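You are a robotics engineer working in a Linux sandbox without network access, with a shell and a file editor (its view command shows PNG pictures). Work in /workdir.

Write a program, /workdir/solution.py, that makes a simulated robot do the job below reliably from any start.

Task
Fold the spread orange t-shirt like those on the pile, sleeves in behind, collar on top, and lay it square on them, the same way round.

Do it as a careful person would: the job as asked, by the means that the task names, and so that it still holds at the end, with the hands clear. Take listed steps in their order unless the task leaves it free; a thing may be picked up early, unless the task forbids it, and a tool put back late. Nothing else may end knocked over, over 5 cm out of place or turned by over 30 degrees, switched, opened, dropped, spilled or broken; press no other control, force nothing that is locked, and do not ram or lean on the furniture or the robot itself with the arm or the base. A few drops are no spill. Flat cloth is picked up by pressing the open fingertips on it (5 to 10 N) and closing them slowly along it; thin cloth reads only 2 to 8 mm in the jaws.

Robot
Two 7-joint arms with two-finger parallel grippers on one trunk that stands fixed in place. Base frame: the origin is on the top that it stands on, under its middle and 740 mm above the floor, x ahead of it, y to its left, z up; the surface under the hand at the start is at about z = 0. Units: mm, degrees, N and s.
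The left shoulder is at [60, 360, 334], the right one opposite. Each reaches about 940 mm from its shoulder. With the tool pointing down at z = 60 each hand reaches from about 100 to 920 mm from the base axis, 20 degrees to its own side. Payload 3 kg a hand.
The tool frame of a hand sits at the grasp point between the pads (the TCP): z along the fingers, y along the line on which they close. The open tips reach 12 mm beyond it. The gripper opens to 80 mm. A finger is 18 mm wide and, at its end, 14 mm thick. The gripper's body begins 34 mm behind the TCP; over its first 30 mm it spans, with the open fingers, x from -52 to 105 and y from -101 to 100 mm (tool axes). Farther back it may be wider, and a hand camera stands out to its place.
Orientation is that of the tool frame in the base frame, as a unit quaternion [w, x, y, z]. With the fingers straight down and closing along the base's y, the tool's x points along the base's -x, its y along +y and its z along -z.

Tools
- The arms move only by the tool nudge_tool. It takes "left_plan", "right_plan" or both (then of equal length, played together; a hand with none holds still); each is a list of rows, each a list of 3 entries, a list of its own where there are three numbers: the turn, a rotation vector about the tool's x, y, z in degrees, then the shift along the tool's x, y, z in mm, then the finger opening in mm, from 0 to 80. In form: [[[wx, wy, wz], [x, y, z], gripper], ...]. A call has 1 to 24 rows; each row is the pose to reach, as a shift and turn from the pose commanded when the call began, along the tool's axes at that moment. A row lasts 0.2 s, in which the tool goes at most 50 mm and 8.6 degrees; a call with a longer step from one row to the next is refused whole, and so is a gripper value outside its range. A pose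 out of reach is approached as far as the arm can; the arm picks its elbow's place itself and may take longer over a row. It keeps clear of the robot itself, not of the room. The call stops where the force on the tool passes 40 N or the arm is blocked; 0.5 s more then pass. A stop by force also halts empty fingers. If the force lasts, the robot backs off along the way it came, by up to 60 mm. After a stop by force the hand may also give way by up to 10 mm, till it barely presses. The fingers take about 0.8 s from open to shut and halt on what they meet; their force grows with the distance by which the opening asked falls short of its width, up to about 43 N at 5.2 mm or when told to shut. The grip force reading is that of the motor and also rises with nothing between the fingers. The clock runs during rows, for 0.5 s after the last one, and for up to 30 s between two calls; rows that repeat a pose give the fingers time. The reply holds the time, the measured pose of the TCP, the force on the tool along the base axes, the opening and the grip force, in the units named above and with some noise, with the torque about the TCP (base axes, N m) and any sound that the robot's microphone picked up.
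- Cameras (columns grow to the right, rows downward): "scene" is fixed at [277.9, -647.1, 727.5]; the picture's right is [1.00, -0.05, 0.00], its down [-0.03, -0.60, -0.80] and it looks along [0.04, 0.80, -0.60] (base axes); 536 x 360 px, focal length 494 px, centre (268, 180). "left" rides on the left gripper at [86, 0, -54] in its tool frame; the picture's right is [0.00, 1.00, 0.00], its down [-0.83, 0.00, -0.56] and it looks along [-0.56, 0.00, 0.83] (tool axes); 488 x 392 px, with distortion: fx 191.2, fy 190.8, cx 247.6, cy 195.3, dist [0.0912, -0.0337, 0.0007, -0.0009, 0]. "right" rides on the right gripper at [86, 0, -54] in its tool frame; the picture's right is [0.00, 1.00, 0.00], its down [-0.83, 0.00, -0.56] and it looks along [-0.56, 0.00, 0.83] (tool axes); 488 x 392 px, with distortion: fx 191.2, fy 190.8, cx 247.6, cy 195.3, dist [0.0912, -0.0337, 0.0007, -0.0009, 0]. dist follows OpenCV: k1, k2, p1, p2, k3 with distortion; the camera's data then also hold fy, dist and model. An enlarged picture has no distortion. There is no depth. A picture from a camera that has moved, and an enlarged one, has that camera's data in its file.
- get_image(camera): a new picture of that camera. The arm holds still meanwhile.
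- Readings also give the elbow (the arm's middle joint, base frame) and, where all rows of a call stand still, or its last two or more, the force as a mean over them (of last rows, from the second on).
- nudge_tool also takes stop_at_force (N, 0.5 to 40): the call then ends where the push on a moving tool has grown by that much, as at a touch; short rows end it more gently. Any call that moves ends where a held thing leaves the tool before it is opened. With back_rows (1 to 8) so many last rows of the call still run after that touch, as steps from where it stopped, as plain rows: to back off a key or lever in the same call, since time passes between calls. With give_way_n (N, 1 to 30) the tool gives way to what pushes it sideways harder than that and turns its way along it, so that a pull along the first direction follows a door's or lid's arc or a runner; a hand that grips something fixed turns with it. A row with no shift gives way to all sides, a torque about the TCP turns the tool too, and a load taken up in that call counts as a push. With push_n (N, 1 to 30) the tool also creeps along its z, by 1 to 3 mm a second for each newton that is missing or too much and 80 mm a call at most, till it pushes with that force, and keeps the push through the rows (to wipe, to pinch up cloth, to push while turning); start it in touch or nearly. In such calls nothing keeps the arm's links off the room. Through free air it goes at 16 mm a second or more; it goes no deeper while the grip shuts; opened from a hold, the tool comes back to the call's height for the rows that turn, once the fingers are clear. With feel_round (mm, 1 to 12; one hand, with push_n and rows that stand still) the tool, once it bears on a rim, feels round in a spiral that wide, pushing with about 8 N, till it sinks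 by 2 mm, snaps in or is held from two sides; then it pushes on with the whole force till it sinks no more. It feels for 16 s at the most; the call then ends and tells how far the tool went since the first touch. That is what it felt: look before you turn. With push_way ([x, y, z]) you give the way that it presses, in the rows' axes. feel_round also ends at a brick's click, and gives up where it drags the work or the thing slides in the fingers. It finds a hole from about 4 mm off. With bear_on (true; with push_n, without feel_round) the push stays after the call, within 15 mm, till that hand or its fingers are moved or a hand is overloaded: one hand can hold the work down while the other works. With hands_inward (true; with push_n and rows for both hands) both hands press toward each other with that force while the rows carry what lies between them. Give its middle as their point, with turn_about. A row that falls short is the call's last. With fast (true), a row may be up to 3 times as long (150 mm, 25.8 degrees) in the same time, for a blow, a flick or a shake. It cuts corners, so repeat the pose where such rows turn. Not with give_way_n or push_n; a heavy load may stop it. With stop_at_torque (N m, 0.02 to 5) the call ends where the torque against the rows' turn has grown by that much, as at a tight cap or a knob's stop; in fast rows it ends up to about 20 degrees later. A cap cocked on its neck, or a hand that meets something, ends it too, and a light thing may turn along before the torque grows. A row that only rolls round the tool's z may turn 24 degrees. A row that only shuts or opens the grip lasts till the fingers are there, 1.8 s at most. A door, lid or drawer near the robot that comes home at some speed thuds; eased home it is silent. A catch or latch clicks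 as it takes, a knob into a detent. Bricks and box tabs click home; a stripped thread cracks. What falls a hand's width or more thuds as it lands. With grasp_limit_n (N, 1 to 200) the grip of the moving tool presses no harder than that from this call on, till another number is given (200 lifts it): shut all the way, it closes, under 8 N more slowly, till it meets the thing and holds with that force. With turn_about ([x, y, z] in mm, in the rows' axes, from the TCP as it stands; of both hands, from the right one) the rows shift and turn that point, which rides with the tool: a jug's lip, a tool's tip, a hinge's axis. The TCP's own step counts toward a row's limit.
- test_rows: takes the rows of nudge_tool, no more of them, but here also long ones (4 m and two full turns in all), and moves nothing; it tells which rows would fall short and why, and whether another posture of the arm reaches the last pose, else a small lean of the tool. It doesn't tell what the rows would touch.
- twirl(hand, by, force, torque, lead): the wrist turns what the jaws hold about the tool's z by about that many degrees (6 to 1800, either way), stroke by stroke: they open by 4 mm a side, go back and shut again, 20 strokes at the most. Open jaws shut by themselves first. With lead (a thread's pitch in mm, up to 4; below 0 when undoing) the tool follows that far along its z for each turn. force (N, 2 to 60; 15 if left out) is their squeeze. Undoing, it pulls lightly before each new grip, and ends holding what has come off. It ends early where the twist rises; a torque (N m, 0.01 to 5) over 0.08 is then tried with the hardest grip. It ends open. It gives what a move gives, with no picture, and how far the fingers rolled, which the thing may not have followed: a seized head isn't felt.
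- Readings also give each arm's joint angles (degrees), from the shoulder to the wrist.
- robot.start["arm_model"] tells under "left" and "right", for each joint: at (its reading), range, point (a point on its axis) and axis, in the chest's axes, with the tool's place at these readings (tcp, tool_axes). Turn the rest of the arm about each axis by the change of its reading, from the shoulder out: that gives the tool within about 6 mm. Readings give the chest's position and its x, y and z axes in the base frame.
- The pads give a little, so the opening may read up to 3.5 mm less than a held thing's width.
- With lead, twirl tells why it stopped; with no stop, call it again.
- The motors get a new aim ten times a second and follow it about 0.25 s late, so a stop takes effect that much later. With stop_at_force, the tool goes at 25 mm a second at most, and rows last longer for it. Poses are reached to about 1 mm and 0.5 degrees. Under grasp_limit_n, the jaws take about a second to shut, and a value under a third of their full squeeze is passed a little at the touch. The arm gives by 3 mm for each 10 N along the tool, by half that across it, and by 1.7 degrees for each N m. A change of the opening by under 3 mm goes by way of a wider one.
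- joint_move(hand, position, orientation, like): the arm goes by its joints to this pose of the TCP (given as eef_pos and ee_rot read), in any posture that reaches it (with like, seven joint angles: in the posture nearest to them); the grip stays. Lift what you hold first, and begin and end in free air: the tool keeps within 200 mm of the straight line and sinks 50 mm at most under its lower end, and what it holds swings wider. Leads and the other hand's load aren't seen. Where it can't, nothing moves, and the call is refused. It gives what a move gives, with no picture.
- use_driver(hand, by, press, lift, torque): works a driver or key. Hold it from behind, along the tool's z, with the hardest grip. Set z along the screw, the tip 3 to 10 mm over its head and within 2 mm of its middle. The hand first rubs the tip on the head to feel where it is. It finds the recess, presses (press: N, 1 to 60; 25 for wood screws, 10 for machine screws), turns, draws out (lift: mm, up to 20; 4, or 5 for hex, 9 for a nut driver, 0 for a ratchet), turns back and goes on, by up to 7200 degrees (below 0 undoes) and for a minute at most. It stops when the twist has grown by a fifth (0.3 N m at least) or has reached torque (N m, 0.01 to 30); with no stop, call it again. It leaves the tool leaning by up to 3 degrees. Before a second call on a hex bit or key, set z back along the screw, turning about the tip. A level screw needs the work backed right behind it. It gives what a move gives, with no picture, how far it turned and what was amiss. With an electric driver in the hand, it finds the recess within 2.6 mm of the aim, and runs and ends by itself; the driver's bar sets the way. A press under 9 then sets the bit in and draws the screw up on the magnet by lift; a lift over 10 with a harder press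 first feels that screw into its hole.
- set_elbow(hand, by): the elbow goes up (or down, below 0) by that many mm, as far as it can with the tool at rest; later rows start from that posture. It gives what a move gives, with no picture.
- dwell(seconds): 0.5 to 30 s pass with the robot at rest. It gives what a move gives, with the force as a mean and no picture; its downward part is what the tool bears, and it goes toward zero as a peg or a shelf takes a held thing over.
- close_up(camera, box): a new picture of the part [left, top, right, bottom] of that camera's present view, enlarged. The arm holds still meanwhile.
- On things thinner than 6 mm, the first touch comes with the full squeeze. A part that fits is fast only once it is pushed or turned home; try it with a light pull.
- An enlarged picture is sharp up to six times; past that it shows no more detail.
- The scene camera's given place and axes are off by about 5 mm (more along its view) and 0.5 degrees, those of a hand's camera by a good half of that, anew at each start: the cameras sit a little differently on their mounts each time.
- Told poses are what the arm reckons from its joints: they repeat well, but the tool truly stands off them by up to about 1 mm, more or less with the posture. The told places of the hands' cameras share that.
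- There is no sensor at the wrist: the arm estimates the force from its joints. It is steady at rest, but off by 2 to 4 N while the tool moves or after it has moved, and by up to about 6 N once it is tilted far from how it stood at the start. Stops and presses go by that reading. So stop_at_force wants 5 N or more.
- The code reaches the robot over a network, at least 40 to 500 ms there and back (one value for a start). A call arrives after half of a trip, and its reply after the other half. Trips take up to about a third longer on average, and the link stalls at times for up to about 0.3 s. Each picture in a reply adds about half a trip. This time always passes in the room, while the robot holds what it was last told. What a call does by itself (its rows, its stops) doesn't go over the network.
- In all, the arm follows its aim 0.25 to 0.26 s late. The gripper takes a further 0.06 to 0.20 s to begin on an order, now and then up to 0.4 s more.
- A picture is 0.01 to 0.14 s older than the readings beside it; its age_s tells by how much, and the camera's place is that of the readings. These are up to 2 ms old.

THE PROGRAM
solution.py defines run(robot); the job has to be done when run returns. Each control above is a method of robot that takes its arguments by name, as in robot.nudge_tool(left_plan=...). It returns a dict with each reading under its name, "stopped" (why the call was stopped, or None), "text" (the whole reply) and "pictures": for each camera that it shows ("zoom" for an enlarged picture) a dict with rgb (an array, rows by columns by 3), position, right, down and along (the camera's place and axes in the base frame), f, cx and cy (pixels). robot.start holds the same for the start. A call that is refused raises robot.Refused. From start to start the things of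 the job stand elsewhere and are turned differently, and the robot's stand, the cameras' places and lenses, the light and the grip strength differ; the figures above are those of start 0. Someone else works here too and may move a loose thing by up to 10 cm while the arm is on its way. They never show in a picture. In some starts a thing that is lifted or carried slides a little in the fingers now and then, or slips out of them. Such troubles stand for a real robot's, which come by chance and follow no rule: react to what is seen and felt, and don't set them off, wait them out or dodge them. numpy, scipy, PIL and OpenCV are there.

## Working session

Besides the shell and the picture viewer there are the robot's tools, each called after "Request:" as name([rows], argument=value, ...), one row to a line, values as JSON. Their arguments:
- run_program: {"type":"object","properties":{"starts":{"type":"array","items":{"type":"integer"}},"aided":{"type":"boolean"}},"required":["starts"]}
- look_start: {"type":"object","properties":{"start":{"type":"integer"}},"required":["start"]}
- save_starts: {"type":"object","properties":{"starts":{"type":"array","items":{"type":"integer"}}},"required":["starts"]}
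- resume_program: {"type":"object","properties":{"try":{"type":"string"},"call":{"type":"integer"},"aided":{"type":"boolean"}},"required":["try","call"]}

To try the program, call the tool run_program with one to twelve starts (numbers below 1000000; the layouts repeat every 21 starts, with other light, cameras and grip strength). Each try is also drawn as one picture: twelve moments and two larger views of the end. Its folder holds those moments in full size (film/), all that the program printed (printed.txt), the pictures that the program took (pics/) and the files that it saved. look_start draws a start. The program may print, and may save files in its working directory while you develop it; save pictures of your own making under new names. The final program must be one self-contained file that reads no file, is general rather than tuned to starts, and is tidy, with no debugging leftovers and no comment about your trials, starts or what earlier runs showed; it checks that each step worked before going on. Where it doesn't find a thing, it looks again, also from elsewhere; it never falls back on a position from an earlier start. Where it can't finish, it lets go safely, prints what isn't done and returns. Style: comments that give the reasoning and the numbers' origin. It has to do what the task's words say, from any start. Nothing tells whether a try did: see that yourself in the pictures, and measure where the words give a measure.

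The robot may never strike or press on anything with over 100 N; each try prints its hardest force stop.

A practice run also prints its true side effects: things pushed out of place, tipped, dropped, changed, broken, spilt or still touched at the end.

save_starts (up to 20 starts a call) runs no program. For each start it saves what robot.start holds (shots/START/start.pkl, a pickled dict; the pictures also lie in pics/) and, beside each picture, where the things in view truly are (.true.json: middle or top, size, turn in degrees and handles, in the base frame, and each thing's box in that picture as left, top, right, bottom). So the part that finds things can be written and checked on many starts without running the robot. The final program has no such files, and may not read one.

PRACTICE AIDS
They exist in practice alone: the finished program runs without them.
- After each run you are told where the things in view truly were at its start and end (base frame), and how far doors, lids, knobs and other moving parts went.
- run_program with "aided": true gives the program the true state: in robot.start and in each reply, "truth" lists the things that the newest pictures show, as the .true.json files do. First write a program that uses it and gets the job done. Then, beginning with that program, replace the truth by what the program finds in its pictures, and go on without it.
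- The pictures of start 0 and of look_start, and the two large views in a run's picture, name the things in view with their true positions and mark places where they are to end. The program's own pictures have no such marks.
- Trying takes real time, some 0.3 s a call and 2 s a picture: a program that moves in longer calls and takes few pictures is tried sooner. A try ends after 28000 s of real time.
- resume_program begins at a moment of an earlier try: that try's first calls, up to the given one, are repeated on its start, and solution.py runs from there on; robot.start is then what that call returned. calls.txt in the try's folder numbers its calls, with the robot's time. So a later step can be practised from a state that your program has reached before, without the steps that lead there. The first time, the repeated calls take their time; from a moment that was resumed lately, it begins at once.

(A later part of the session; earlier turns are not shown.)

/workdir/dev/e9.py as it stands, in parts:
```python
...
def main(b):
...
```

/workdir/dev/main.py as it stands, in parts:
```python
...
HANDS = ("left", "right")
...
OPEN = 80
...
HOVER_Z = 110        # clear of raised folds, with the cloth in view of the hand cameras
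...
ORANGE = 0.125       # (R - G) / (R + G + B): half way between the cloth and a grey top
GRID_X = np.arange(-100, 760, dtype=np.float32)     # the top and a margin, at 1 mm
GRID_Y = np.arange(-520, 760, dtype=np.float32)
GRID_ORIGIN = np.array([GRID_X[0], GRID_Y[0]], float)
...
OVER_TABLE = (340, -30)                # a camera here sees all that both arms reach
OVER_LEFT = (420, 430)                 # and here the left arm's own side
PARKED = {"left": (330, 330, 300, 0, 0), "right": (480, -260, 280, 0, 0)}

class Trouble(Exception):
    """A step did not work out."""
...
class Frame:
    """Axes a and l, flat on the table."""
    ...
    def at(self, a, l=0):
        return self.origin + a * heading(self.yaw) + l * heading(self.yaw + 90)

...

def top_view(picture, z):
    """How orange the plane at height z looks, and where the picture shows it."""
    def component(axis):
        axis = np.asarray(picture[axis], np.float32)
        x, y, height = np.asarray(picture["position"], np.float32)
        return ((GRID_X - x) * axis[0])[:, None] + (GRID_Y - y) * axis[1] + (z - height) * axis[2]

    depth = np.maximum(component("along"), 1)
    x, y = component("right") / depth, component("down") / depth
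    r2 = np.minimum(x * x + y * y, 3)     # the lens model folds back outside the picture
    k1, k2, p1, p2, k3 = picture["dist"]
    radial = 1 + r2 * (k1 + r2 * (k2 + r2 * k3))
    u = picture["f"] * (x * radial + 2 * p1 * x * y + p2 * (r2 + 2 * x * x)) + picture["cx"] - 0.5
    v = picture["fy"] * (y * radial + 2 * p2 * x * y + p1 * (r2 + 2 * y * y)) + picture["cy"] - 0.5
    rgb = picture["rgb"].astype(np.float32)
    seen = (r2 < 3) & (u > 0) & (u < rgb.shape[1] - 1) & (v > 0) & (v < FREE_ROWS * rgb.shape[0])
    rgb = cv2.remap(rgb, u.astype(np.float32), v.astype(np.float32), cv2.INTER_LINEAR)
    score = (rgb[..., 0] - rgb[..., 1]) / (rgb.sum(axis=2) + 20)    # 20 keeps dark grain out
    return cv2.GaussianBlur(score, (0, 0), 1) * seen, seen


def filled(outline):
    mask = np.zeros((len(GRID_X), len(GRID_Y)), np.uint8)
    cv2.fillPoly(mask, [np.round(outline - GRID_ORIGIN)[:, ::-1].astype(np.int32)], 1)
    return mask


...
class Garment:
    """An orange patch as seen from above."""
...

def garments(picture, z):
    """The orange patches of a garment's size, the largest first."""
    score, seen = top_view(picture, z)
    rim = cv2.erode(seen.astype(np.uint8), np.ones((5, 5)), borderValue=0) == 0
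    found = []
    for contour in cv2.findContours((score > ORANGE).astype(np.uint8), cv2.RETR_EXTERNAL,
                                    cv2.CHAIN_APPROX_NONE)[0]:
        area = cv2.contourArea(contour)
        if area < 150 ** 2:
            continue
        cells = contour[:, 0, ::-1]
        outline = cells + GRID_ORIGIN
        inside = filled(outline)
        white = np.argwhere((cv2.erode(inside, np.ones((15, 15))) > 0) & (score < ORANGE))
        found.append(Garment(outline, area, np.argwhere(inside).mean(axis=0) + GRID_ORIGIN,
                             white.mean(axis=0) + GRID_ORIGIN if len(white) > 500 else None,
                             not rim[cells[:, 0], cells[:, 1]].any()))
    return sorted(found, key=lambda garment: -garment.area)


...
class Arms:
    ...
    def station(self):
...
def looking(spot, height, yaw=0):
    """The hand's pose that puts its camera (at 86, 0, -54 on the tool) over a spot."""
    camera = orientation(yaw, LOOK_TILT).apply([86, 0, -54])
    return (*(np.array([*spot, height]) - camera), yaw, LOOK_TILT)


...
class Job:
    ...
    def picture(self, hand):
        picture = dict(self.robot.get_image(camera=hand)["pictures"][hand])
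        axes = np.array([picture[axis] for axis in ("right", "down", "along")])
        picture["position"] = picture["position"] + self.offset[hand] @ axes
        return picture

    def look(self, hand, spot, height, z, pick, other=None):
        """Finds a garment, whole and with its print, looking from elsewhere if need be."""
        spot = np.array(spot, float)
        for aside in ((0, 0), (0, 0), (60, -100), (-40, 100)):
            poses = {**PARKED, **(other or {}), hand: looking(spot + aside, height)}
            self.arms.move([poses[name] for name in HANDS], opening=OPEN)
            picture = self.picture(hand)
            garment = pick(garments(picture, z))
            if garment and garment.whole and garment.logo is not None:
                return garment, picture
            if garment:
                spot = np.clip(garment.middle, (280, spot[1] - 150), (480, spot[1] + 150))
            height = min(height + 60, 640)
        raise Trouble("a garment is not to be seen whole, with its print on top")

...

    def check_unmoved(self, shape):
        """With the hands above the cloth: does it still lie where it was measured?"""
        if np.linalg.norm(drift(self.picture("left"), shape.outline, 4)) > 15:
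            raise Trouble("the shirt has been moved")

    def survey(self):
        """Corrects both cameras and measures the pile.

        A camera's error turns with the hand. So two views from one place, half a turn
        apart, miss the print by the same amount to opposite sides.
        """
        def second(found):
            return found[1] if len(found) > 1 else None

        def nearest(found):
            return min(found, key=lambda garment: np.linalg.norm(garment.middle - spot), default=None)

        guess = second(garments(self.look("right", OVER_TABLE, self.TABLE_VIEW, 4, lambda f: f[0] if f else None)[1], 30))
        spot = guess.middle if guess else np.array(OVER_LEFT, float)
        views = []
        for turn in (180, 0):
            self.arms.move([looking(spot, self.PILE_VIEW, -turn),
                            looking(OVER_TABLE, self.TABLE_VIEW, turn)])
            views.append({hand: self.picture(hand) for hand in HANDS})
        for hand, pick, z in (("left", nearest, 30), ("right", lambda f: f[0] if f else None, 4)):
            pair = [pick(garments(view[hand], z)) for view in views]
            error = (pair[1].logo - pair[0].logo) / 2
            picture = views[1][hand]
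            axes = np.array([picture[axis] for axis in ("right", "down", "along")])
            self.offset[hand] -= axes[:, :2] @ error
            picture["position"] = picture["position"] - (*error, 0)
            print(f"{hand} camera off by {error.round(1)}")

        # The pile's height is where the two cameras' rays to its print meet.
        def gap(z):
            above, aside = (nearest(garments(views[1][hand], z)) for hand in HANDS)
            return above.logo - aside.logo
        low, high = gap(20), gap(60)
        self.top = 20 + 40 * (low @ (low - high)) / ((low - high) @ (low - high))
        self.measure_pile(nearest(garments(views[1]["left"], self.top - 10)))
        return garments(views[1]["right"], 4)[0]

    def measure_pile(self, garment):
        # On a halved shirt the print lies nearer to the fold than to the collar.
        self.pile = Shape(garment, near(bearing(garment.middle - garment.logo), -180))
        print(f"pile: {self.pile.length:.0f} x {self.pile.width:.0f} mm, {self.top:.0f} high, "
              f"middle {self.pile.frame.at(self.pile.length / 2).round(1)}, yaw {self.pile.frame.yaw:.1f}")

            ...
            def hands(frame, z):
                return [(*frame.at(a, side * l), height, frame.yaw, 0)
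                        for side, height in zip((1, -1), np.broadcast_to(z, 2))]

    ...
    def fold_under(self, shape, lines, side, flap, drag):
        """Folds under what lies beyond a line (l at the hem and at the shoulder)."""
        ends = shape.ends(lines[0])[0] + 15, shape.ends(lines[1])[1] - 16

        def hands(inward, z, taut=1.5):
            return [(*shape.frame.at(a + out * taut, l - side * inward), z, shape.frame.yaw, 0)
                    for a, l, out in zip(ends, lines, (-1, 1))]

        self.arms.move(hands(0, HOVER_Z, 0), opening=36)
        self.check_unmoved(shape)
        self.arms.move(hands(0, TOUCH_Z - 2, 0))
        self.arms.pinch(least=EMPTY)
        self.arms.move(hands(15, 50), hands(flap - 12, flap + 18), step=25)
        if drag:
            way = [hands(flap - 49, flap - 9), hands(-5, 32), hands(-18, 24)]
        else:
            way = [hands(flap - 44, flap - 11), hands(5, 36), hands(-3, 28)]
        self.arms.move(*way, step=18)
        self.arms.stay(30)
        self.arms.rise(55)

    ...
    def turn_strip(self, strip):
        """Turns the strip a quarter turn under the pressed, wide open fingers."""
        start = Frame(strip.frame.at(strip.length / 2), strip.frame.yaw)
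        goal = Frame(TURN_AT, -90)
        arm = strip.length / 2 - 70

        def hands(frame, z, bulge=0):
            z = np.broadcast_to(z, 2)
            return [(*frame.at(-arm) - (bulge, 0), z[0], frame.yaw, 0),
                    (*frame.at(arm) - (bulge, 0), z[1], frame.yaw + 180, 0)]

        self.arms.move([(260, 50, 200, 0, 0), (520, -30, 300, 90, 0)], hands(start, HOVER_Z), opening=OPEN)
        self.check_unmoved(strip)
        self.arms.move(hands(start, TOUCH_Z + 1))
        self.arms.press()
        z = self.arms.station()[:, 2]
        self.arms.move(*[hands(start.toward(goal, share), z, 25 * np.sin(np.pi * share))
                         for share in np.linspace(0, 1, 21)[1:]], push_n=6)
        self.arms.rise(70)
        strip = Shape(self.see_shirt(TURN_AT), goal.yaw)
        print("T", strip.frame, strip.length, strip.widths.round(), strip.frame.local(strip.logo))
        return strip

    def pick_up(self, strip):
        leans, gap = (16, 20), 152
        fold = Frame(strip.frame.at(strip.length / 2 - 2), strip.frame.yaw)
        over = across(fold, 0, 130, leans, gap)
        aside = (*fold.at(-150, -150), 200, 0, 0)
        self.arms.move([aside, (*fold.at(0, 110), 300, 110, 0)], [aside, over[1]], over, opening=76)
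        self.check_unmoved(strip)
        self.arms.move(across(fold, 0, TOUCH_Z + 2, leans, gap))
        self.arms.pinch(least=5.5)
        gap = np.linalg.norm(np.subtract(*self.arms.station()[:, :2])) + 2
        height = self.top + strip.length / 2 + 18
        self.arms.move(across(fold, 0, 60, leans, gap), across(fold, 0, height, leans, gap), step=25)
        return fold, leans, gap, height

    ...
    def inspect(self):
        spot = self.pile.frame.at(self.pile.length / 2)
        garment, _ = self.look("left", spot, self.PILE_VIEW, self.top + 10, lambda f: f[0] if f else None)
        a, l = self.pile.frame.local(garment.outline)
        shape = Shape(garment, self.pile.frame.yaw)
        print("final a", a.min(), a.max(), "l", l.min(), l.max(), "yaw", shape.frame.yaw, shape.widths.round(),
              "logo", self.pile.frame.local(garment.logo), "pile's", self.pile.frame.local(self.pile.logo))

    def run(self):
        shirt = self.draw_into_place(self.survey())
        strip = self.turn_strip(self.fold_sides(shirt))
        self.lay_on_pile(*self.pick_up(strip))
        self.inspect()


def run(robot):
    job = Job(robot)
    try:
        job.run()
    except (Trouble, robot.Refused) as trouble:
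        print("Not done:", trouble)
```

```bash
cd /workdir; cut -c1-250 runs/014_start106/printed.txt | head -40; echo; cut -c1-250 runs/014_start118/printed.txt | head -30; ls -la --time-style=full-iso runs/014*/film.png
```

```text
[1] rows=9  t=2.4 real=2  | [330, 330, 299] F0.2 w79.9 g0.1 J[7, -53, -1, 167, 0, 65, 7] | [405, -30, 502] F-0.1 w79.9 g0.1 J[19, -6, 18, 98, 12, 101, 38]
[2]   truth right [309.0, -90.0, 2.0] 9.0 [[81.0, 130.0, 2.0], [24.0, -230.0, 3.0], [391.0, -381.0, 3.0], [477.0, 161.0, 3.0]] [530.0, -125.0, 2.0]
[3] rows=3  t=4.2 real=5  | [330, 330, 302] F-0.5 w79.9 g0.1 J[7, -52, 0, 166, -1, 66, 7] | [365, -87, 563] F-0.2 w79.9 g0.1 J[17, -15, 15, 99, 14, 111, 35]
[4]   truth right [309.0, -90.0, 2.0] 9.0 [[81.0, 130.0, 2.0], [24.0, -230.0, 3.0], [391.0, -381.0, 3.0], [477.0, 161.0, 3.0]] [530.0, -125.0, 2.0]
[5] rows=24  t=10.0 real=13  | [371, 441, 341] F0.6 w79.9 g0.0 J[33, -74, -44, 164, -49, 70, -158] | [275, -30, 502] F1.5 w79.9 g0.1 J[54, -35, 8, 130, -11, 76, -118]
[6]   truth left [309.0, -90.0, 2.0] 9.0 [[81.0, 130.0, 2.0], [24.0, -230.0, 3.0], [391.0, -381.0, 3.0], [477.0, 161.0, 3.0]] [530.0, -125.0, 2.0]
[7]   truth right [309.0, -90.0, 2.0] 9.0 [[81.0, 130.0, 2.0], [24.0, -230.0, 3.0], [391.0, -381.0, 3.0], [477.0, 161.0, 3.0]] [530.0, -125.0, 2.0]
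[8] rows=24  t=15.8 real=20  | [502, 443, 343] F0.6 w79.9 g0.0 J[17, -7, -26, 122, -5, 82, -6] | [405, -31, 503] F1.1 w79.9 g0.0 J[22, -6, 15, 98, 12, 102, 38]
[9]   truth left [309.0, -90.0, 2.0] 9.0 [[81.0, 130.0, 2.0], [24.0, -230.0, 3.0], [391.0, -381.0, 3.0], [477.0, 161.0, 3.0]] [530.0, -125.0, 2.0]
[10]   truth right [309.0, -90.0, 2.0] 9.0 [[81.0, 130.0, 2.0], [24.0, -230.0, 3.0], [391.0, -381.0, 3.0], [477.0, 161.0, 3.0]] [530.0, -125.0, 2.0]
left camera off by [0.  2.9]
right camera off by [-0.1  1.1]
pile: 240 x 211 mm, 37 high, middle [438.7 447.6], yaw -179.1
shirt: 495 long, hem [ 52.  -48.5], yaw -9.3
[11] rows=12  t=20.0 real=27  | [504, 11, 110] F-0.3 w29.6 g0.2 J[44, 23, -5, 124, 4, 33, 26] | [464, -251, 110] F1.3 w30.3 g0.1 J[10, 5, 5, 153, -1, 22, 25]
[12]   truth left [309.0, -90.0, 2.0] 9.0 [[81.0, 130.0, 2.0], [24.0, -230.0, 3.0], [391.0, -381.0, 3.0], [477.0, 161.0, 3.0]] [530.0, -125.0, 2.0]
[13] rows=3  t=21.5 real=31  | [506, 12, 19] F0.3 w29.6 g0.1 J[42, 35, -3, 121, 5, 23, 25] | [464, -250, 17] F0.4 w30.3 g0.0 J[12, 23, 2, 150, -6, 8, 28]
[14] rows=3 P t=22.8 real=51  | [507, 12, 15] F6.6 w29.6 g0.0 J[42, 36, -3, 121, 5, 23, 25] | [464, -250, 15] F9.2 w30.3 g0.1 J[12, 23, 2, 150, -6, 7, 29]
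[15] rows=12 P t=25.8 real=92  | [569, 98, 15] F5.3 w29.9 g0.0 J[33, 37, -5, 119, 8, 24, 22] | [570, -167, 14] F7.5 w30.3 g0.1 J[16, 34, 4, 125, -7, 21, 26]
[16] rows=2  t=27.0 real=101  | [568, 99, 73] F-0.5 w29.6 g0.0 J[34, 28, -6, 122, 7, 30, 23] | [569, -167, 73] F0.4 w30.3 g0.0 J[15, 25, 6, 128, -6, 27, 24]
[17] rows=11  t=30.1 real=105  | [330, 329, 301] F0.4 w79.9 g0.1 J[21, -54, -14, 167, -12, 66, 17] | [446, -30, 502] F-1.0 w79.6 g0.0 J[20, 1, 16, 91, 11, 103, 37]
[18]   truth right [391.0, -36.0, 2.0] 9.0 [[130.0, 145.0, 2.0], [133.0, -220.0, 2.0], [519.0, -309.0, 2.0], [515.0, 239.0, 2.0]] [615.0, -34.0, 2.0]
shirt: 493 long, hem [132.6 -37.4], yaw 0.4
[19] rows=13  t=33.7 real=110  | [148, -133, 109] F0.7 w35.7 g0.1 J[53, 17, 25, 137, -15, 29, 91] | [589, -138, 111] F2.4 w36.4 g0.1 J[15, 24, 8, 122, -5, 34, 26]
[20]   truth left [391.0, -36.0, 2.0] 9.0 [[130.0, 145.0, 2.0], [133.0, -220.0, 2.0], [519.0, -309.0, 2.0], [515.0, 239.0, 2.0]] [615.0, -34.0, 2.0]
[21] rows=3  t=35.2 real=115  | [149, -135, 18] F1.2 w35.7 g0.0 J[62, 31, 15, 133, -24, 18, 97] | [588, -138, 18] F-0.6 w36.4 g0.2 J[17, 36, 6, 120, -8, 25, 28]
[22] rows=3 P t=36.4 real=133  | [149, -136, 15] F5.4 w35.7 g0.4 J[62, 31, 14, 133, -24, 18, 97] | [590, -137, 14] F7.0 w36.4 g0.0 J[17, 37, 5, 119, -8, 24, 28]
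[23] rows=1 P t=42.1 real=209  | [150, -137, 15] F7.0 w4.8 g7.0 J[62, 31, 14, 133, -24, 18, 97] | [589, -138, 15] F7.6 w3.4 g40.2 J[17, 37, 5, 120, -8, 24, 28]
[24] rows=11  t=44.9 real=245  | [145, 26, 188] F-0.2 w4.8 g6.7 J[54, -22, 24, 165, 15, 37, 65] | [588, 23, 186] F0.0 w3.4 g40.3 J[27, 28, 10, 103, -6, 51, 39]
[25] rows=15  t=48.6 real=299  | [148, -153, 24] F0.7 w4.8 g6.8 J[60, 32, 17, 130, -25, 22, 98] | [590, -157, 24] F1.1 w3.4 g40.2 J[16, 35, 5, 121, -7, 24, 26]
[26] rows=1  t=49.8 real=312  | [148, -153, 24] F0.3 w29.6 g0.0 J[60, 32, 17, 130, -25, 22, 98] | [590, -157, 24] F0.7 w30.3 g0.1 J[16, 35, 5, 121, -7, 24, 26]
[27] rows=2  t=50.9 real=318  | [147, -152, 79] F-0.3 w29.6 g0.0 J[56, 24, 22, 133, -20, 26, 94] | [590, -157, 79] F0.0 w30.3 g0.1 J[15, 27, 6, 123, -6, 30, 25]
[28] rows=13  t=54.1 real=321  | [328, 330, 300] F0.7 w79.9 g0.0 J[16, -54, -10, 167, -9, 66, 14] | [445, -8, 502] F1.1 w79.9 g0.1 J[22, 3, 17, 88, 10, 103, 40]
[29]   truth right [391.0, -36.0, 4.0] 18.0 [[128.0, 109.0, 2.0], [134.0, -103.0, 1.0], [517.0, -9.0, 1.0], [513.0, 208.0, 2.0]] [613.0, -66.0, 2.0]
A Frame(origin=array([ 130.3217437 , -170.52258517]), yaw=np.float64(0.30970389995884073)) [ 0.  0.  0.  0. -0. -0. -0. -0. -0. -0. -1. -1. -1. -1. -1. -0.  1.  1.
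  1.  1. -1.  0.  0.  0.  1.] [277. 277. 278. 278. 279. 279. 280. 280. 280. 280. 279. 280. 280. 280.
 281. 326. 338. 350. 361. 372. 377. 356. 327. 298. 265.] (np.float64(325.5033293856749), np.float64(103.05632818071291))
[30] rows=10  t=58.0 real=326  | [165, 58, 127] F0.3 w35.4 g0.1 J[2, -72, 88, 163, 83, 73, 20] | [580, 41, 109] F0.9 w35.7 g0.1 J[27, 36, 11, 102, -10, 43, 43] left hand out of reach, approached as far as the arm can: row 10 (row 10: the arm would me
Not done: a hand fell 38 mm short
[31]   truth left [391.0, -36.0, 4.0] 18.0 [[128.0, 109.0, 2.0], [134.0, -103.0, 1.0], [517.0, -9.0, 1.0], [513.0, 208.0, 2.0]] [613.0, -66.0, 2.0]

[1] rows=9  t=3.1 real=4  | [330, 329, 301] F-0.2 w79.9 g0.0 J[7, -52, -1, 167, -1, 65, 7] | [405, -30, 502] F-1.7 w79.9 g0.1 J[18, -6, 19, 98, 13, 102, 38]
[2]   truth right [327.0, 1.0, 2.0] 8.0 [[39.0, 135.0, 2.0], [103.0, -224.0, 3.0], [499.0, -248.0, 3.0], [404.0, 293.0, 3.0]] [548.0, 39.0, 2.0]
[3] rows=24  t=9.6 real=12  | [370, 447, 342] F-0.7 w79.9 g0.0 J[32, -75, -45, 163, -50, 70, -158] | [275, -31, 502] F-1.6 w79.9 g0.0 J[50, -36, 11, 131, -10, 76, -120]
[4]   truth left [327.0, 1.0, 2.0] 8.0 [[39.0, 135.0, 2.0], [103.0, -224.0, 3.0], [499.0, -248.0, 3.0], [404.0, 293.0, 3.0]] [548.0, 39.0, 2.0]
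[5]   truth right [327.0, 1.0, 2.0] 8.0 [[39.0, 135.0, 2.0], [103.0, -224.0, 3.0], [499.0, -248.0, 3.0], [404.0, 293.0, 3.0]] [548.0, 39.0, 2.0]
[6] rows=24  t=15.5 real=20  | [501, 447, 341] F1.0 w79.9 g0.1 J[18, -7, -27, 122, -6, 83, -6] | [406, -30, 502] F-0.3 w79.9 g0.0 J[18, -6, 20, 98, 13, 101, 38]
[7]   truth left [327.0, 1.0, 2.0] 8.0 [[39.0, 135.0, 2.0], [103.0, -224.0, 3.0], [499.0, -248.0, 3.0], [404.0, 293.0, 3.0]] [548.0, 39.0, 2.0]
[8]   truth right [327.0, 1.0, 2.0] 8.0 [[39.0, 135.0, 2.0], [103.0, -224.0, 3.0], [499.0, -248.0, 3.0], [404.0, 293.0, 3.0]] [548.0, 39.0, 2.0]
left camera off by [ 0.6 -5.5]
right camera off by [0.6 4.8]
pile: 236 x 206 mm, 32 high, middle [438.7 448.6], yaw -179.0
shirt: 496 long, hem [ 69.6 -45.7], yaw 10.1
[9] rows=10  t=19.2 real=26  | [478, 162, 110] F0.3 w30.0 g0.2 J[37, 10, -11, 145, 6, 25, 31] | [525, -100, 111] F-1.3 w30.3 g0.0 J[15, 19, 13, 131, -8, 31, 25]
[10]   truth left [327.0, 1.0, 2.0] 8.0 [[39.0, 135.0, 2.0], [103.0, -224.0, 3.0], [499.0, -248.0, 3.0], [404.0, 293.0, 3.0]] [548.0, 39.0, 2.0]
[11] rows=3  t=20.7 real=31  | [479, 163, 18] F1.8 w30.0 g0.0 J[33, 26, -6, 142, 11, 13, 27] | [526, -99, 17] F-0.5 w30.3 g0.0 J[19, 33, 9, 128, -14, 20, 29]
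[12] rows=3 P t=21.9 real=48  | [479, 163, 15] F1.6 w30.0 g0.0 J[33, 26, -6, 142, 12, 12, 27] | [527, -99, 14] F10.0 w30.3 g0.0 J[19, 33, 8, 128, -14, 20, 29]
[13] rows=3 P t=23.1 real=63  | [478, 163, 14] F7.2 w30.0 g0.0 J[33, 27, -6, 142, 12, 12, 27] | [527, -99, 14] F5.9 w30.3 g0.0 J[19, 33, 8, 128, -14, 20, 29]
[14] rows=10 P t=25.9 real=98  | [571, 99, 15] F3.2 w30.0 g0.0 J[32, 37, -5, 119, 7, 25, 22] | [570, -168, 14] F4.5 w30.3 g0.1 J[13, 34, 7, 125, -10, 21, 28]
[15] rows=2  t=26.9 real=106  | [571, 98, 73] F0.9 w30.0 g0.0 J[33, 29, -6, 122, 6, 30, 23] | [570, -169, 71] F-0.9 w30.3 g0.0 J[11, 26, 9, 128, -8, 27, 26]
[16] rows=11  t=29.9 real=109  | [330, 330, 299] F0.8 w79.9 g0.1 J[20, -54, -13, 167, -12, 66, 16] | [445, -29, 502] F-1.0 w79.5 g0.1 J[16, 1, 20, 91, 10, 103, 37]
[17]   truth right [392.0, -34.0, 2.0] 6.0 [[134.0, 150.0, 2.0], [131.0, -214.0, 2.0], [518.0, -308.0, 2.0], [521.0, 239.0, 2.0]] [616.0, -35.0, 2.0]
shirt: 495 long, hem [132.3 -32.8], yaw -0.3
[18] rows=13  t=33.4 real=113  | [147, -127, 110] F0.2 w35.9 g0.0 J[51, 16, 27, 138, -15, 29, 91] | [589, -137, 110] F-0.9 w36.3 g0.0 J[12, 24, 10, 122, -7, 34, 28]
[19]   truth left [392.0, -34.0, 2.0] 6.0 [[134.0, 150.0, 2.0], [131.0, -214.0, 2.0], [518.0, -308.0, 2.0], [521.0, 239.0, 2.0]] [616.0, -35.0, 2.0]
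[20] rows=3  t=35.1 real=118  | [148, -128, 18] F0.7 w35.9 g0.1 J[61, 30, 15, 135, -25, 17, 98] | [591, -136, 18] F-2.0 w36.3 g0.0 J[15, 36, 7, 119, -11, 25, 31]
[21] rows=3 P t=36.3 real=132  | [148, -129, 15] F5.6 w35.9 g0.3 J[61, 31, 15, 134, -25, 17, 98] | [591, -136, 14] F7.8 w35.9 g0.1 J[15, 37, 7, 119, -11, 24, 30]
[22] rows=1 P t=38.1 real=161  | [148, -129, 15] F6.8 w3.3 g39.0 J[61, 31, 15, 134, -26, 17, 98] | [591, -136, 14] F6.4 w3.3 g32.5 J[15, 37, 7, 119, -11, 24, 31]
[23] rows=11  t=41.0 real=202  | [146, 36, 192] F-1.0 w3.3 g38.5 J[53, -25, 25, 166, 17, 39, 63] | [592, 27, 188] F-0.3 w3.3 g32.6 J[25, 28, 12, 101, -7, 51, 41]
[24] rows=15  t=44.6 real=252  | [146, -147, 25] F0.5 w3.3 g39.0 J[59, 31, 18, 131, -27, 21, 100] | [592, -155, 25] F-0.8 w3.3 g32.8 J[14, 35, 7, 121, -9, 25, 28]
[25] rows=1  t=50.2 real=310  | [146, -147, 25] F0.4 w30.3 g0.1 J[59, 31, 18, 131, -27, 21, 100] | [592, -154, 25] F-1.5 w30.3 g0.1 J[14, 35, 7, 120, -9, 25, 28]
-rw-r--r-- 1 agent agent 1321862 1970-01-01 00:00:00.000000000 +0000 runs/014_start106/film.png
-rw-r--r-- 1 agent agent 1509707 1970-01-01 00:00:00.000000000 +0000 runs/014_start118/film.png
```

View /workdir/runs/014_start106/film.png

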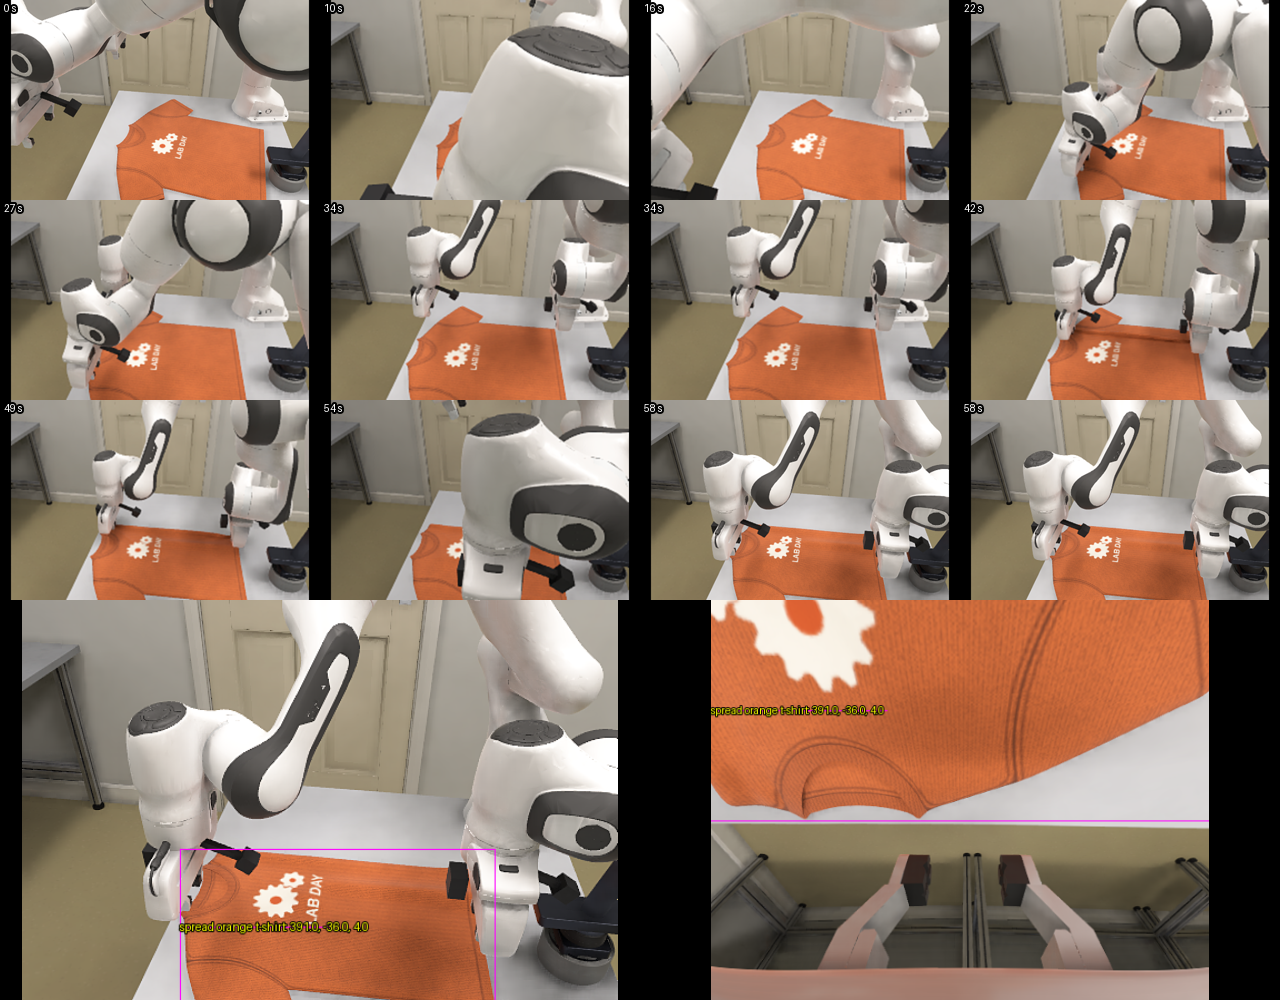

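```bash
cd /workdir; python3 - <<'EOF'
s=open('dev/main.py').read()
s=s.replace('''PARKED = {"left": (330, 330, 300, 0, 0), "right": (480, -260, 280, 0, 0)}''','''# Out of the other camera's view. A hand that comes within 330 mm of its own shoulder
# makes the elbow swing round, so the left one goes to the hem by way of a gate.
PARKED = {"left": (460, 280, 280, 0, 0), "right": (480, -260, 280, 0, 0)}
GATE = (330, 60, 190, 0, 0)''')
a=s.index('    def look(self, hand'); b=s.index('    def check_unmoved')
s=s[:a]+'''    def look(self, hand, spot, height, z, yaw=0, other=None):
        """Finds the garment nearest to a spot, looking from elsewhere if need be."""
        spot = np.array(spot, float)
        for aside in ((0, 0), (0, 0), (60, -100), (-40, 100)):
            poses = [looking(spot + aside, height, yaw) if name == hand else other or PARKED[name]
                     for name in HANDS]
            self.arms.move(poses, opening=OPEN)
            picture = self.picture(hand)
            garment = nearest(picture, z, spot)
            if garment and garment.whole and garment.logo is not None:
                return garment, picture
            if garment:
                spot = np.clip(garment.middle, (280, spot[1] - 150), (480, spot[1] + 150))
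            height = min(height + 60, 640)
        raise Trouble("a garment is not to be seen whole, with its print on top")

    def see_shirt(self, spot):
        return self.look("right", spot, self.TABLE_VIEW, CLOTH_Z)[0]

'''+s[b:]
a=s.index('    def survey(self)'); b=s.index('    def measure_pile')
s=s[:a]+'''    def survey(self):
        """Corrects both cameras, measures the pile and returns the spread shirt.

        A camera's error turns with the hand. So two views from one place, half a turn
        apart, miss a print by the same amount to opposite sides.
        """
        shirt, from_right = self.look("right", OVER_TABLE, self.TABLE_VIEW + 30, CLOTH_Z,
                                      other=looking(OVER_LEFT, self.PILE_VIEW, 90))
        pile, from_left = self.look("left", OVER_LEFT, self.PILE_VIEW, 30, yaw=90,
                                    other=tuple(self.arms.station()[1]))
        self.arms.move([looking(picture["position"][:2], picture["position"][2], yaw)
                        for picture, yaw in ((from_left, -90), (from_right, 180))])
        for hand, picture, garment, z in (("left", from_left, pile, 30),
                                          ("right", from_right, shirt, CLOTH_Z)):
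            turned = nearest(self.picture(hand), z, garment.middle)
            if not turned or turned.logo is None:
                raise Trouble("a print is hidden")
            error = (garment.logo - turned.logo) / 2
            if np.linalg.norm(error) > 15:     # three times what a camera is off by
                raise Trouble("something has been moved")
            self.offset[hand] -= camera_axes(picture)[:, :2] @ error
            picture["position"] = picture["position"] - (*error, 0)
            print(f"{hand} camera off by {error.round(1)}")

        # The pile's height is where the two cameras' rays to its print meet.
        def gap(z):
            above, aside = (nearest(picture, z, pile.middle) for picture in (from_left, from_right))
            return above.logo - aside.logo
        low, high = gap(20), gap(60)
        self.top = 20 + 40 * (low @ (low - high)) / ((low - high) @ (low - high))
        self.measure_pile(nearest(from_left, self.top - 10, pile.middle))
        return nearest(from_right, CLOTH_Z, shirt.middle)

'''+s[b:]
s=s.replace('''        axes = np.array([picture[axis] for axis in ("right", "down", "along")])
        picture["position"] = picture["position"] + self.offset[hand] @ axes''','''        picture["position"] = picture["position"] + self.offset[hand] @ camera_axes(picture)''')
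s=s.replace('''def top_view(picture, z):''','''def camera_axes(picture):
    return np.array([picture[axis] for axis in ("right", "down", "along")])


def top_view(picture, z):''')
s=s.replace('''def garments(picture, z):
    """The orange patches of a garment's size, the largest first."""''','''def nearest(picture, z, spot):
    """The orange patch of a garment's size that lies nearest to a spot, or None."""''')
s=s.replace('''    return sorted(found, key=lambda garment: -garment.area)''','''    found = [garment for garment in found if np.linalg.norm(garment.middle - spot) < 300]
    return min(found, key=lambda garment: np.linalg.norm(garment.middle - spot), default=None)''')
s=s.replace("GRID_X = np","CLOTH_Z = 4          # the edge of cloth that lies on the table\nGRID_X = np",1)
s=s.replace("shape.outline, 4)","shape.outline, CLOTH_Z)")
s=s.replace("OVER_LEFT = (420, 430)","OVER_LEFT = (440, 440)")
s=s.replace('''        self.arms.move(hands(0, HOVER_Z, 0), opening=36)''','''        over = hands(0, HOVER_Z, 0)
        self.arms.move([GATE, (560, -60, 300, 0, 0)], over, opening=36)''')
s=s.replace('''[(260, 50, 200, 0, 0), (520, -30, 300, 90, 0)]''','''[GATE, (560, -30, 300, 90, 0)]''')
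s=s.replace('''        aside = (*fold.at(-150, -150), 200, 0, 0)
        self.arms.move([aside, (*fold.at(0, 110), 300, 110, 0)], [aside, over[1]], over, opening=76)''','''        self.arms.move([PARKED["left"], (*fold.at(0, 110), 300, 110, 0)],
                       [(*fold.at(-110, -110), 170, 0, -leans[0]), over[1]], over, opening=76)''')
s=s.replace('''self.top + 10, lambda f: f[0] if f else None)''','''self.top + 10)''')
open('dev/main.py','w').write(s)
EOF
cat > dev/dry.py <<'EOF'
def poly(P,fr):
    P=np.array([fr.at(*p) for p in P]); m=filled(P)
    k=cv2.findContours(m,cv2.RETR_EXTERNAL,cv2.CHAIN_APPROX_NONE)[0][0][:,0,::-1]+GRID_ORIGIN
    return Garment(k,1e5,np.argwhere(m).mean(0)+GRID_ORIGIN,fr.at(324,1),True)
def dev_run(robot):
    job=Job(robot); A=job.arms
    side=[(0,180),(297,180),(283,222),(378,272),(458,153),(495,58)]; fold=[(0,104),(478,104),(495,58)]
    mir=lambda P:[(a,-l) for a,l in P[::-1]]
    seq=[poly(side+mir(side),Frame(np.array([132.,-35]),0)),poly(side+mir(fold),Frame(np.array([132.,-66]),0)),poly(fold+mir(fold),Frame(np.array([132.,-50]),0)),poly(fold+mir(fold),Frame(np.array([420.,238]),-90))]
    def see(spot):
        A.move([PARKED['left'],looking(spot,580)],opening=80); return seq.pop(0)
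    job.see_shirt=see; job.check_unmoved=lambda s:None; A.press=lambda:None; A.pinch=lambda least:None
    mv=A.move
    def move(*st,**k):
        k.pop('push_n',None); st=[np.array(x,float) for x in st]
        for x in st: x[:,2]=np.maximum(x[:,2],30)
        mv(*st,**k)
    A.move=move
    try: job.run()
    except Trouble as t: print('TROUBLE',t)
EOF
cat dev/main.py dev/hook.py dev/dry.py > solution.py
```

```text
(no output)
```

Request:
run_program(starts=[106,118,122,128], aided=true)

```text
start 106: the program ran to its end; ended at 103 s after 53 calls; force stops 0; side effects: none; picture: runs/015_start106/film.png
truly, at the start (base frame, mm): spread orange t-shirt middle [309.0, -90.0, 2.0], its own corners (two of the hem, then the upper outer ends) [[81.0, 130.0, 2.0], [24.0, -230.0, 3.0], [391.0, -381.0, 3.0], [477.0, 161.0, 3.0]], the middle of its top edge [530.0, -125.0, 2.0], 100% lying open; folded orange t-shirt middle [437.0, 446.0, 31.0], turned 91.0 degrees; folded orange t-shirt middle [440.0, 442.0, 10.0], turned 89.0 degrees
truly, at the end (base frame, mm): spread orange t-shirt middle [309.0, -90.0, 2.0], its own corners (two of the hem, then the upper outer ends) [[81.0, 130.0, 2.0], [24.0, -230.0, 3.0], [391.0, -381.0, 3.0], [477.0, 161.0, 3.0]], the middle of its top edge [530.0, -125.0, 2.0], 100% lying open; folded orange t-shirt middle [437.0, 446.0, 31.0], turned 91.0 degrees; folded orange t-shirt middle [440.0, 442.0, 10.0], turned 89.0 degrees
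313] F1.2 w76.2 g0.1 J[8, 9, 30, 111, -6, 61, -62]
[35] rows=14  t=81.1 real=85  | [342, -9, 132] F-0.6 w76.2 g0.0 J[-40, -39, 105, 146, 57, 27, 19] | [496, -8, 130] F0.7 w76.2 g0.0 J[2, 32, 36, 111, -8, 59, -138]
[36] rows=3  t=82.3 real=86  | [344, -7, 30] F0.9 w76.2 g0.0 J[-61, -45, 131, 139, 75, 17, 7] | [496, -7, 30] F0.2 w76.2 g0.1 J[6, 44, 31, 110, -14, 49, -137]
[37] rows=12  t=85.4 real=88  | [342, -7, 302] F-0.5 w76.2 g0.0 J[-16, -46, 69, 142, 39, 53, 26] | [496, -7, 302] F-0.4 w76.2 g0.0 J[-2, 17, 41, 104, 1, 78, -141]
[38] rows=20  t=90.0 real=94  | [323, 523, 302] F-0.9 w76.2 g0.1 J[-31, -36, -8, 156, 9, 70, -130] | [324, 368, 301] F0.6 w76.2 g0.1 J[49, 36, 26, 81, -10, 48, -17]
[39]   truth left [309.0, -90.0, 2.0] 9.0 [[81.0, 130.0, 2.0], [24.0, -230.0, 3.0], [391.0, -381.0, 3.0], [477.0, 161.0, 3.0]] [530.0, -125.0, 2.0]
pile drift [ 2. -2.]
lean 35
[46] rows=20  t=95.7 real=104  | [534, 526, 66] F0.5 w76.2 g0.1 J[-22, 23, 0, 131, 27, 34, -134] | [535, 373, 66] F0.0 w76.2 g0.0 J[42, 80, 31, 44, -7, 33, -45]
[47]   truth scene [309.0, -90.0, 2.0] 9.0 [[81.0, 130.0, 2.0], [24.0, -230.0, 3.0], [391.0, -381.0, 3.0], [477.0, 161.0, 3.0]] [530.0, -125.0, 2.0]
[48] rows=1  t=97.2 real=106  | [534, 526, 66] F0.2 w50.0 g0.0 J[-22, 23, 0, 131, 27, 34, -134] | [535, 373, 66] F-1.3 w50.0 g0.1 J[42, 80, 30, 44, -7, 33, -45]
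[49] rows=2  t=98.4 real=107  | [544, 526, 137] F-1.7 w50.0 g0.0 J[-21, 15, -1, 130, 22, 43, -129] | [545, 371, 136] F0.6 w50.0 g0.1 J[39, 72, 31, 48, -7, 36, -43]
[50] rows=15  t=102.1 real=113  | [503, 448, 342] F-0.2 w79.9 g0.0 J[-13, -6, 3, 122, -3, 82, -9] | [478, -260, 280] F-0.2 w79.9 g0.1 J[16, -16, -3, 145, -1, 52, 14]
[51]   truth left [309.0, -90.0, 2.0] 9.0 [[81.0, 130.0, 2.0], [24.0, -230.0, 3.0], [391.0, -381.0, 3.0], [477.0, 161.0, 3.0]] [530.0, -125.0, 2.0]
final a 5.082809527358512 232.99543665692892 l -100.99287198845002 102.73136343438867 yaw -178.92934845047847 [185. 186. 188. 190. 192. 193. 194. 195. 196. 198. 199. 199. 199. 200.
 200. 200. 200. 201. 201. 202. 201. 201. 201. 201. 201.] logo (np.float64(71.91610268434636), np.float64(7.295573169876945)) pile's (np.float64(69.27057183023283), np.float64(7.767204870865105))
[52]   truth left [309.0, -90.0, 2.0] 9.0 [[81.0, 130.0, 2.0], [24.0, -230.0, 3.0], [391.0, -381.0, 3.0], [477.0, 161.0, 3.0]] [530.0, -125.0, 2.0]
[53]   truth scene [309.0, -90.0, 2.0] 9.0 [[81.0, 130.0, 2.0], [24.0, -230.0, 3.0], [391.0, -381.0, 3.0], [477.0, 161.0, 3.0]] [530.0, -125.0, 2.0]

start 118: the program ran to its end; ended at 108 s after 52 calls; force stops 0; side effects: none; picture: runs/015_start118/film.png
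truly, at the start (base frame, mm): spread orange t-shirt middle [327.0, 1.0, 2.0], its own corners (two of the hem, then the upper outer ends) [[39.0, 135.0, 2.0], [103.0, -224.0, 3.0], [499.0, -248.0, 3.0], [404.0, 293.0, 3.0]], the middle of its top edge [548.0, 39.0, 2.0], 100% lying open; folded orange t-shirt middle [437.0, 446.0, 31.0], turned 91.0 degrees; folded orange t-shirt middle [440.0, 442.0, 10.0], turned 89.0 degrees
truly, at the end (base frame, mm): spread orange t-shirt middle [327.0, 1.0, 2.0], its own corners (two of the hem, then the upper outer ends) [[39.0, 135.0, 2.0], [103.0, -224.0, 3.0], [499.0, -248.0, 3.0], [404.0, 293.0, 3.0]], the middle of its top edge [548.0, 39.0, 2.0], 100% lying open; folded orange t-shirt middle [437.0, 446.0, 31.0], turned 91.0 degrees; folded orange t-shirt middle [440.0, 442.0, 10.0], turned 89.0 degrees
 | [527, -7, 314] F-1.1 w75.8 g0.1 J[22, 8, 16, 111, -4, 62, -63]
[34] rows=14  t=85.3 real=84  | [344, -6, 131] F0.5 w75.5 g0.1 J[-39, -43, 104, 145, 61, 30, 16] | [497, -8, 130] F-0.1 w75.8 g0.0 J[17, 28, 20, 112, 3, 58, -146]
[35] rows=3  t=87.3 real=86  | [343, -8, 30] F-0.3 w75.5 g0.0 J[-56, -50, 127, 138, 79, 22, 6] | [495, -8, 30] F-1.2 w75.8 g0.1 J[20, 39, 17, 110, 1, 48, -146]
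[36] rows=12  t=90.3 real=89  | [342, -7, 297] F0.1 w75.5 g0.2 J[-18, -49, 70, 142, 43, 54, 24] | [497, -7, 298] F-1.2 w75.8 g0.1 J[15, 15, 22, 104, 7, 79, -145]
[37] rows=20  t=95.1 real=94  | [325, 524, 296] F0.1 w75.5 g0.0 J[-37, -35, -2, 156, 13, 69, -134] | [327, 370, 296] F-1.5 w75.8 g0.0 J[59, 35, 13, 81, 0, 47, -22]
[38]   truth left [327.0, 1.0, 2.0] 8.0 [[39.0, 135.0, 2.0], [103.0, -224.0, 3.0], [499.0, -248.0, 3.0], [404.0, 293.0, 3.0]] [548.0, 39.0, 2.0]
pile drift [ 0. -6.]
lean 35
[45] rows=20  t=100.7 real=105  | [532, 525, 62] F-0.8 w75.5 g0.1 J[-29, 24, 7, 131, 22, 33, -132] | [533, 372, 62] F-0.6 w75.8 g0.0 J[45, 79, 22, 43, 5, 34, -50]
[46]   truth scene [327.0, 1.0, 2.0] 8.0 [[39.0, 135.0, 2.0], [103.0, -224.0, 3.0], [499.0, -248.0, 3.0], [404.0, 293.0, 3.0]] [548.0, 39.0, 2.0]
[47] rows=1  t=102.1 real=107  | [532, 525, 62] F-1.0 w49.6 g0.0 J[-29, 24, 7, 131, 22, 33, -132] | [534, 372, 62] F-0.8 w50.0 g0.0 J[45, 79, 22, 43, 5, 34, -50]
[48] rows=2  t=103.3 real=108  | [541, 526, 133] F-1.6 w49.6 g0.1 J[-28, 15, 6, 131, 20, 42, -127] | [544, 372, 132] F-2.7 w50.0 g0.0 J[44, 71, 22, 49, 5, 36, -48]
[49] rows=15  t=107.8 real=114  | [505, 448, 342] F0.6 w79.5 g0.0 J[-20, -6, 10, 121, -2, 82, -10] | [479, -259, 279] F0.2 w79.9 g0.1 J[33, -17, -20, 145, -7, 52, 19]
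[50]   truth left [327.0, 1.0, 2.0] 8.0 [[39.0, 135.0, 2.0], [103.0, -224.0, 3.0], [499.0, -248.0, 3.0], [404.0, 293.0, 3.0]] [548.0, 39.0, 2.0]
final a 6.062908489862479 229.943480267313 l -98.98101882166681 100.62256271026436 yaw -178.94351987250533 [180. 181. 184. 186. 188. 188. 190. 191. 191. 193. 194. 194. 195. 195.
 195. 196. 196. 197. 197. 197. 196. 197. 197. 197. 197.] logo (np.float64(69.93053885981993), np.float64(7.3351073530350765)) pile's (np.float64(66.88891635725554), np.float64(7.69282242834041))
[51]   truth left [327.0, 1.0, 2.0] 8.0 [[39.0, 135.0, 2.0], [103.0, -224.0, 3.0], [499.0, -248.0, 3.0], [404.0, 293.0, 3.0]] [548.0, 39.0, 2.0]
[52]   truth scene [327.0, 1.0, 2.0] 8.0 [[39.0, 135.0, 2.0], [103.0, -224.0, 3.0], [499.0, -248.0, 3.0], [404.0, 293.0, 3.0]] [548.0, 39.0, 2.0]

start 122: the program ran to its end; ended at 4 s after 3 calls; force stops 0; side effects: none; picture: runs/015_start122/film.png
truly, at the start (base frame, mm): spread orange t-shirt middle [340.0, -64.0, 2.0], its own corners (two of the hem, then the upper outer ends) [[94.0, 137.0, 2.0], [68.0, -227.0, 3.0], [447.0, -346.0, 3.0], [486.0, 201.0, 3.0]], the middle of its top edge [563.0, -80.0, 2.0], 100% lying open; folded orange t-shirt middle [437.0, 446.0, 31.0], turned 91.0 degrees; folded orange t-shirt middle [440.0, 442.0, 10.0], turned 89.0 degrees
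truly, at the end (base frame, mm): spread orange t-shirt middle [340.0, -64.0, 2.0], its own corners (two of the hem, then the upper outer ends) [[94.0, 137.0, 2.0], [68.0, -227.0, 3.0], [447.0, -346.0, 3.0], [486.0, 201.0, 3.0]], the middle of its top edge [563.0, -80.0, 2.0], 100% lying open; folded orange t-shirt middle [437.0, 446.0, 31.0], turned 91.0 degrees; folded orange t-shirt middle [440.0, 442.0, 10.0], turned 89.0 degrees
[1] rows=13  t=3.2 real=3  | [439, 505, 342] F-0.5 w80.0 g0.0 J[-11, -21, -15, 138, 12, 70, 60] | [405, -30, 533] F0.0 w80.0 g0.0 J[16, -5, 21, 92, 12, 106, 39]
TROUBLE a hand fell 1 mm short
[2]   truth left [340.0, -64.0, 2.0] 8.0 [[94.0, 137.0, 2.0], [68.0, -227.0, 3.0], [447.0, -346.0, 3.0], [486.0, 201.0, 3.0]] [563.0, -80.0, 2.0]
[3]   truth scene [340.0, -64.0, 2.0] 8.0 [[94.0, 137.0, 2.0], [68.0, -227.0, 3.0], [447.0, -346.0, 3.0], [486.0, 201.0, 3.0]] [563.0, -80.0, 2.0]

start 128: the program ran to its end; ended at 6 s after 5 calls; force stops 0; side effects: none; picture: runs/015_start128/film.png
truly, at the start (base frame, mm): spread orange t-shirt middle [322.0, -18.0, 2.0], its own corners (two of the hem, then the upper outer ends) [[46.0, 138.0, 2.0], [81.0, -225.0, 3.0], [475.0, -279.0, 3.0], [421.0, 267.0, 3.0]], the middle of its top edge [545.0, 4.0, 2.0], 100% lying open; folded orange t-shirt middle [437.0, 446.0, 31.0], turned 91.0 degrees; folded orange t-shirt middle [440.0, 442.0, 10.0], turned 89.0 degrees
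truly, at the end (base frame, mm): spread orange t-shirt middle [322.0, -18.0, 2.0], its own corners (two of the hem, then the upper outer ends) [[46.0, 138.0, 2.0], [81.0, -225.0, 3.0], [475.0, -279.0, 3.0], [421.0, 267.0, 3.0]], the middle of its top edge [545.0, 4.0, 2.0], 100% lying open; folded orange t-shirt middle [437.0, 446.0, 31.0], turned 91.0 degrees; folded orange t-shirt middle [440.0, 442.0, 10.0], turned 89.0 degrees
[1] rows=13  t=3.3 real=3  | [440, 505, 342] F-0.1 w80.0 g0.1 J[-10, -21, -17, 138, 11, 70, 60] | [405, -30, 533] F-0.8 w80.0 g0.1 J[17, -5, 20, 92, 13, 106, 39]
[2]   truth right [322.0, -18.0, 2.0] 8.0 [[46.0, 138.0, 2.0], [81.0, -225.0, 3.0], [475.0, -279.0, 3.0], [421.0, 267.0, 3.0]] [545.0, 4.0, 2.0]
[3] rows=1  t=4.6 real=5  | [440, 505, 342] F0.3 w80.0 g0.0 J[-10, -21, -16, 138, 11, 70, 61] | [405, -30, 532] F1.2 w80.0 g0.1 J[17, -5, 20, 92, 13, 106, 39]
TROUBLE a hand fell 1 mm short
[4]   truth left [322.0, -18.0, 2.0] 8.0 [[46.0, 138.0, 2.0], [81.0, -225.0, 3.0], [475.0, -279.0, 3.0], [421.0, 267.0, 3.0]] [545.0, 4.0, 2.0]
[5]   truth scene [322.0, -18.0, 2.0] 8.0 [[46.0, 138.0, 2.0], [81.0, -225.0, 3.0], [475.0, -279.0, 3.0], [421.0, 267.0, 3.0]] [545.0, 4.0, 2.0]
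```

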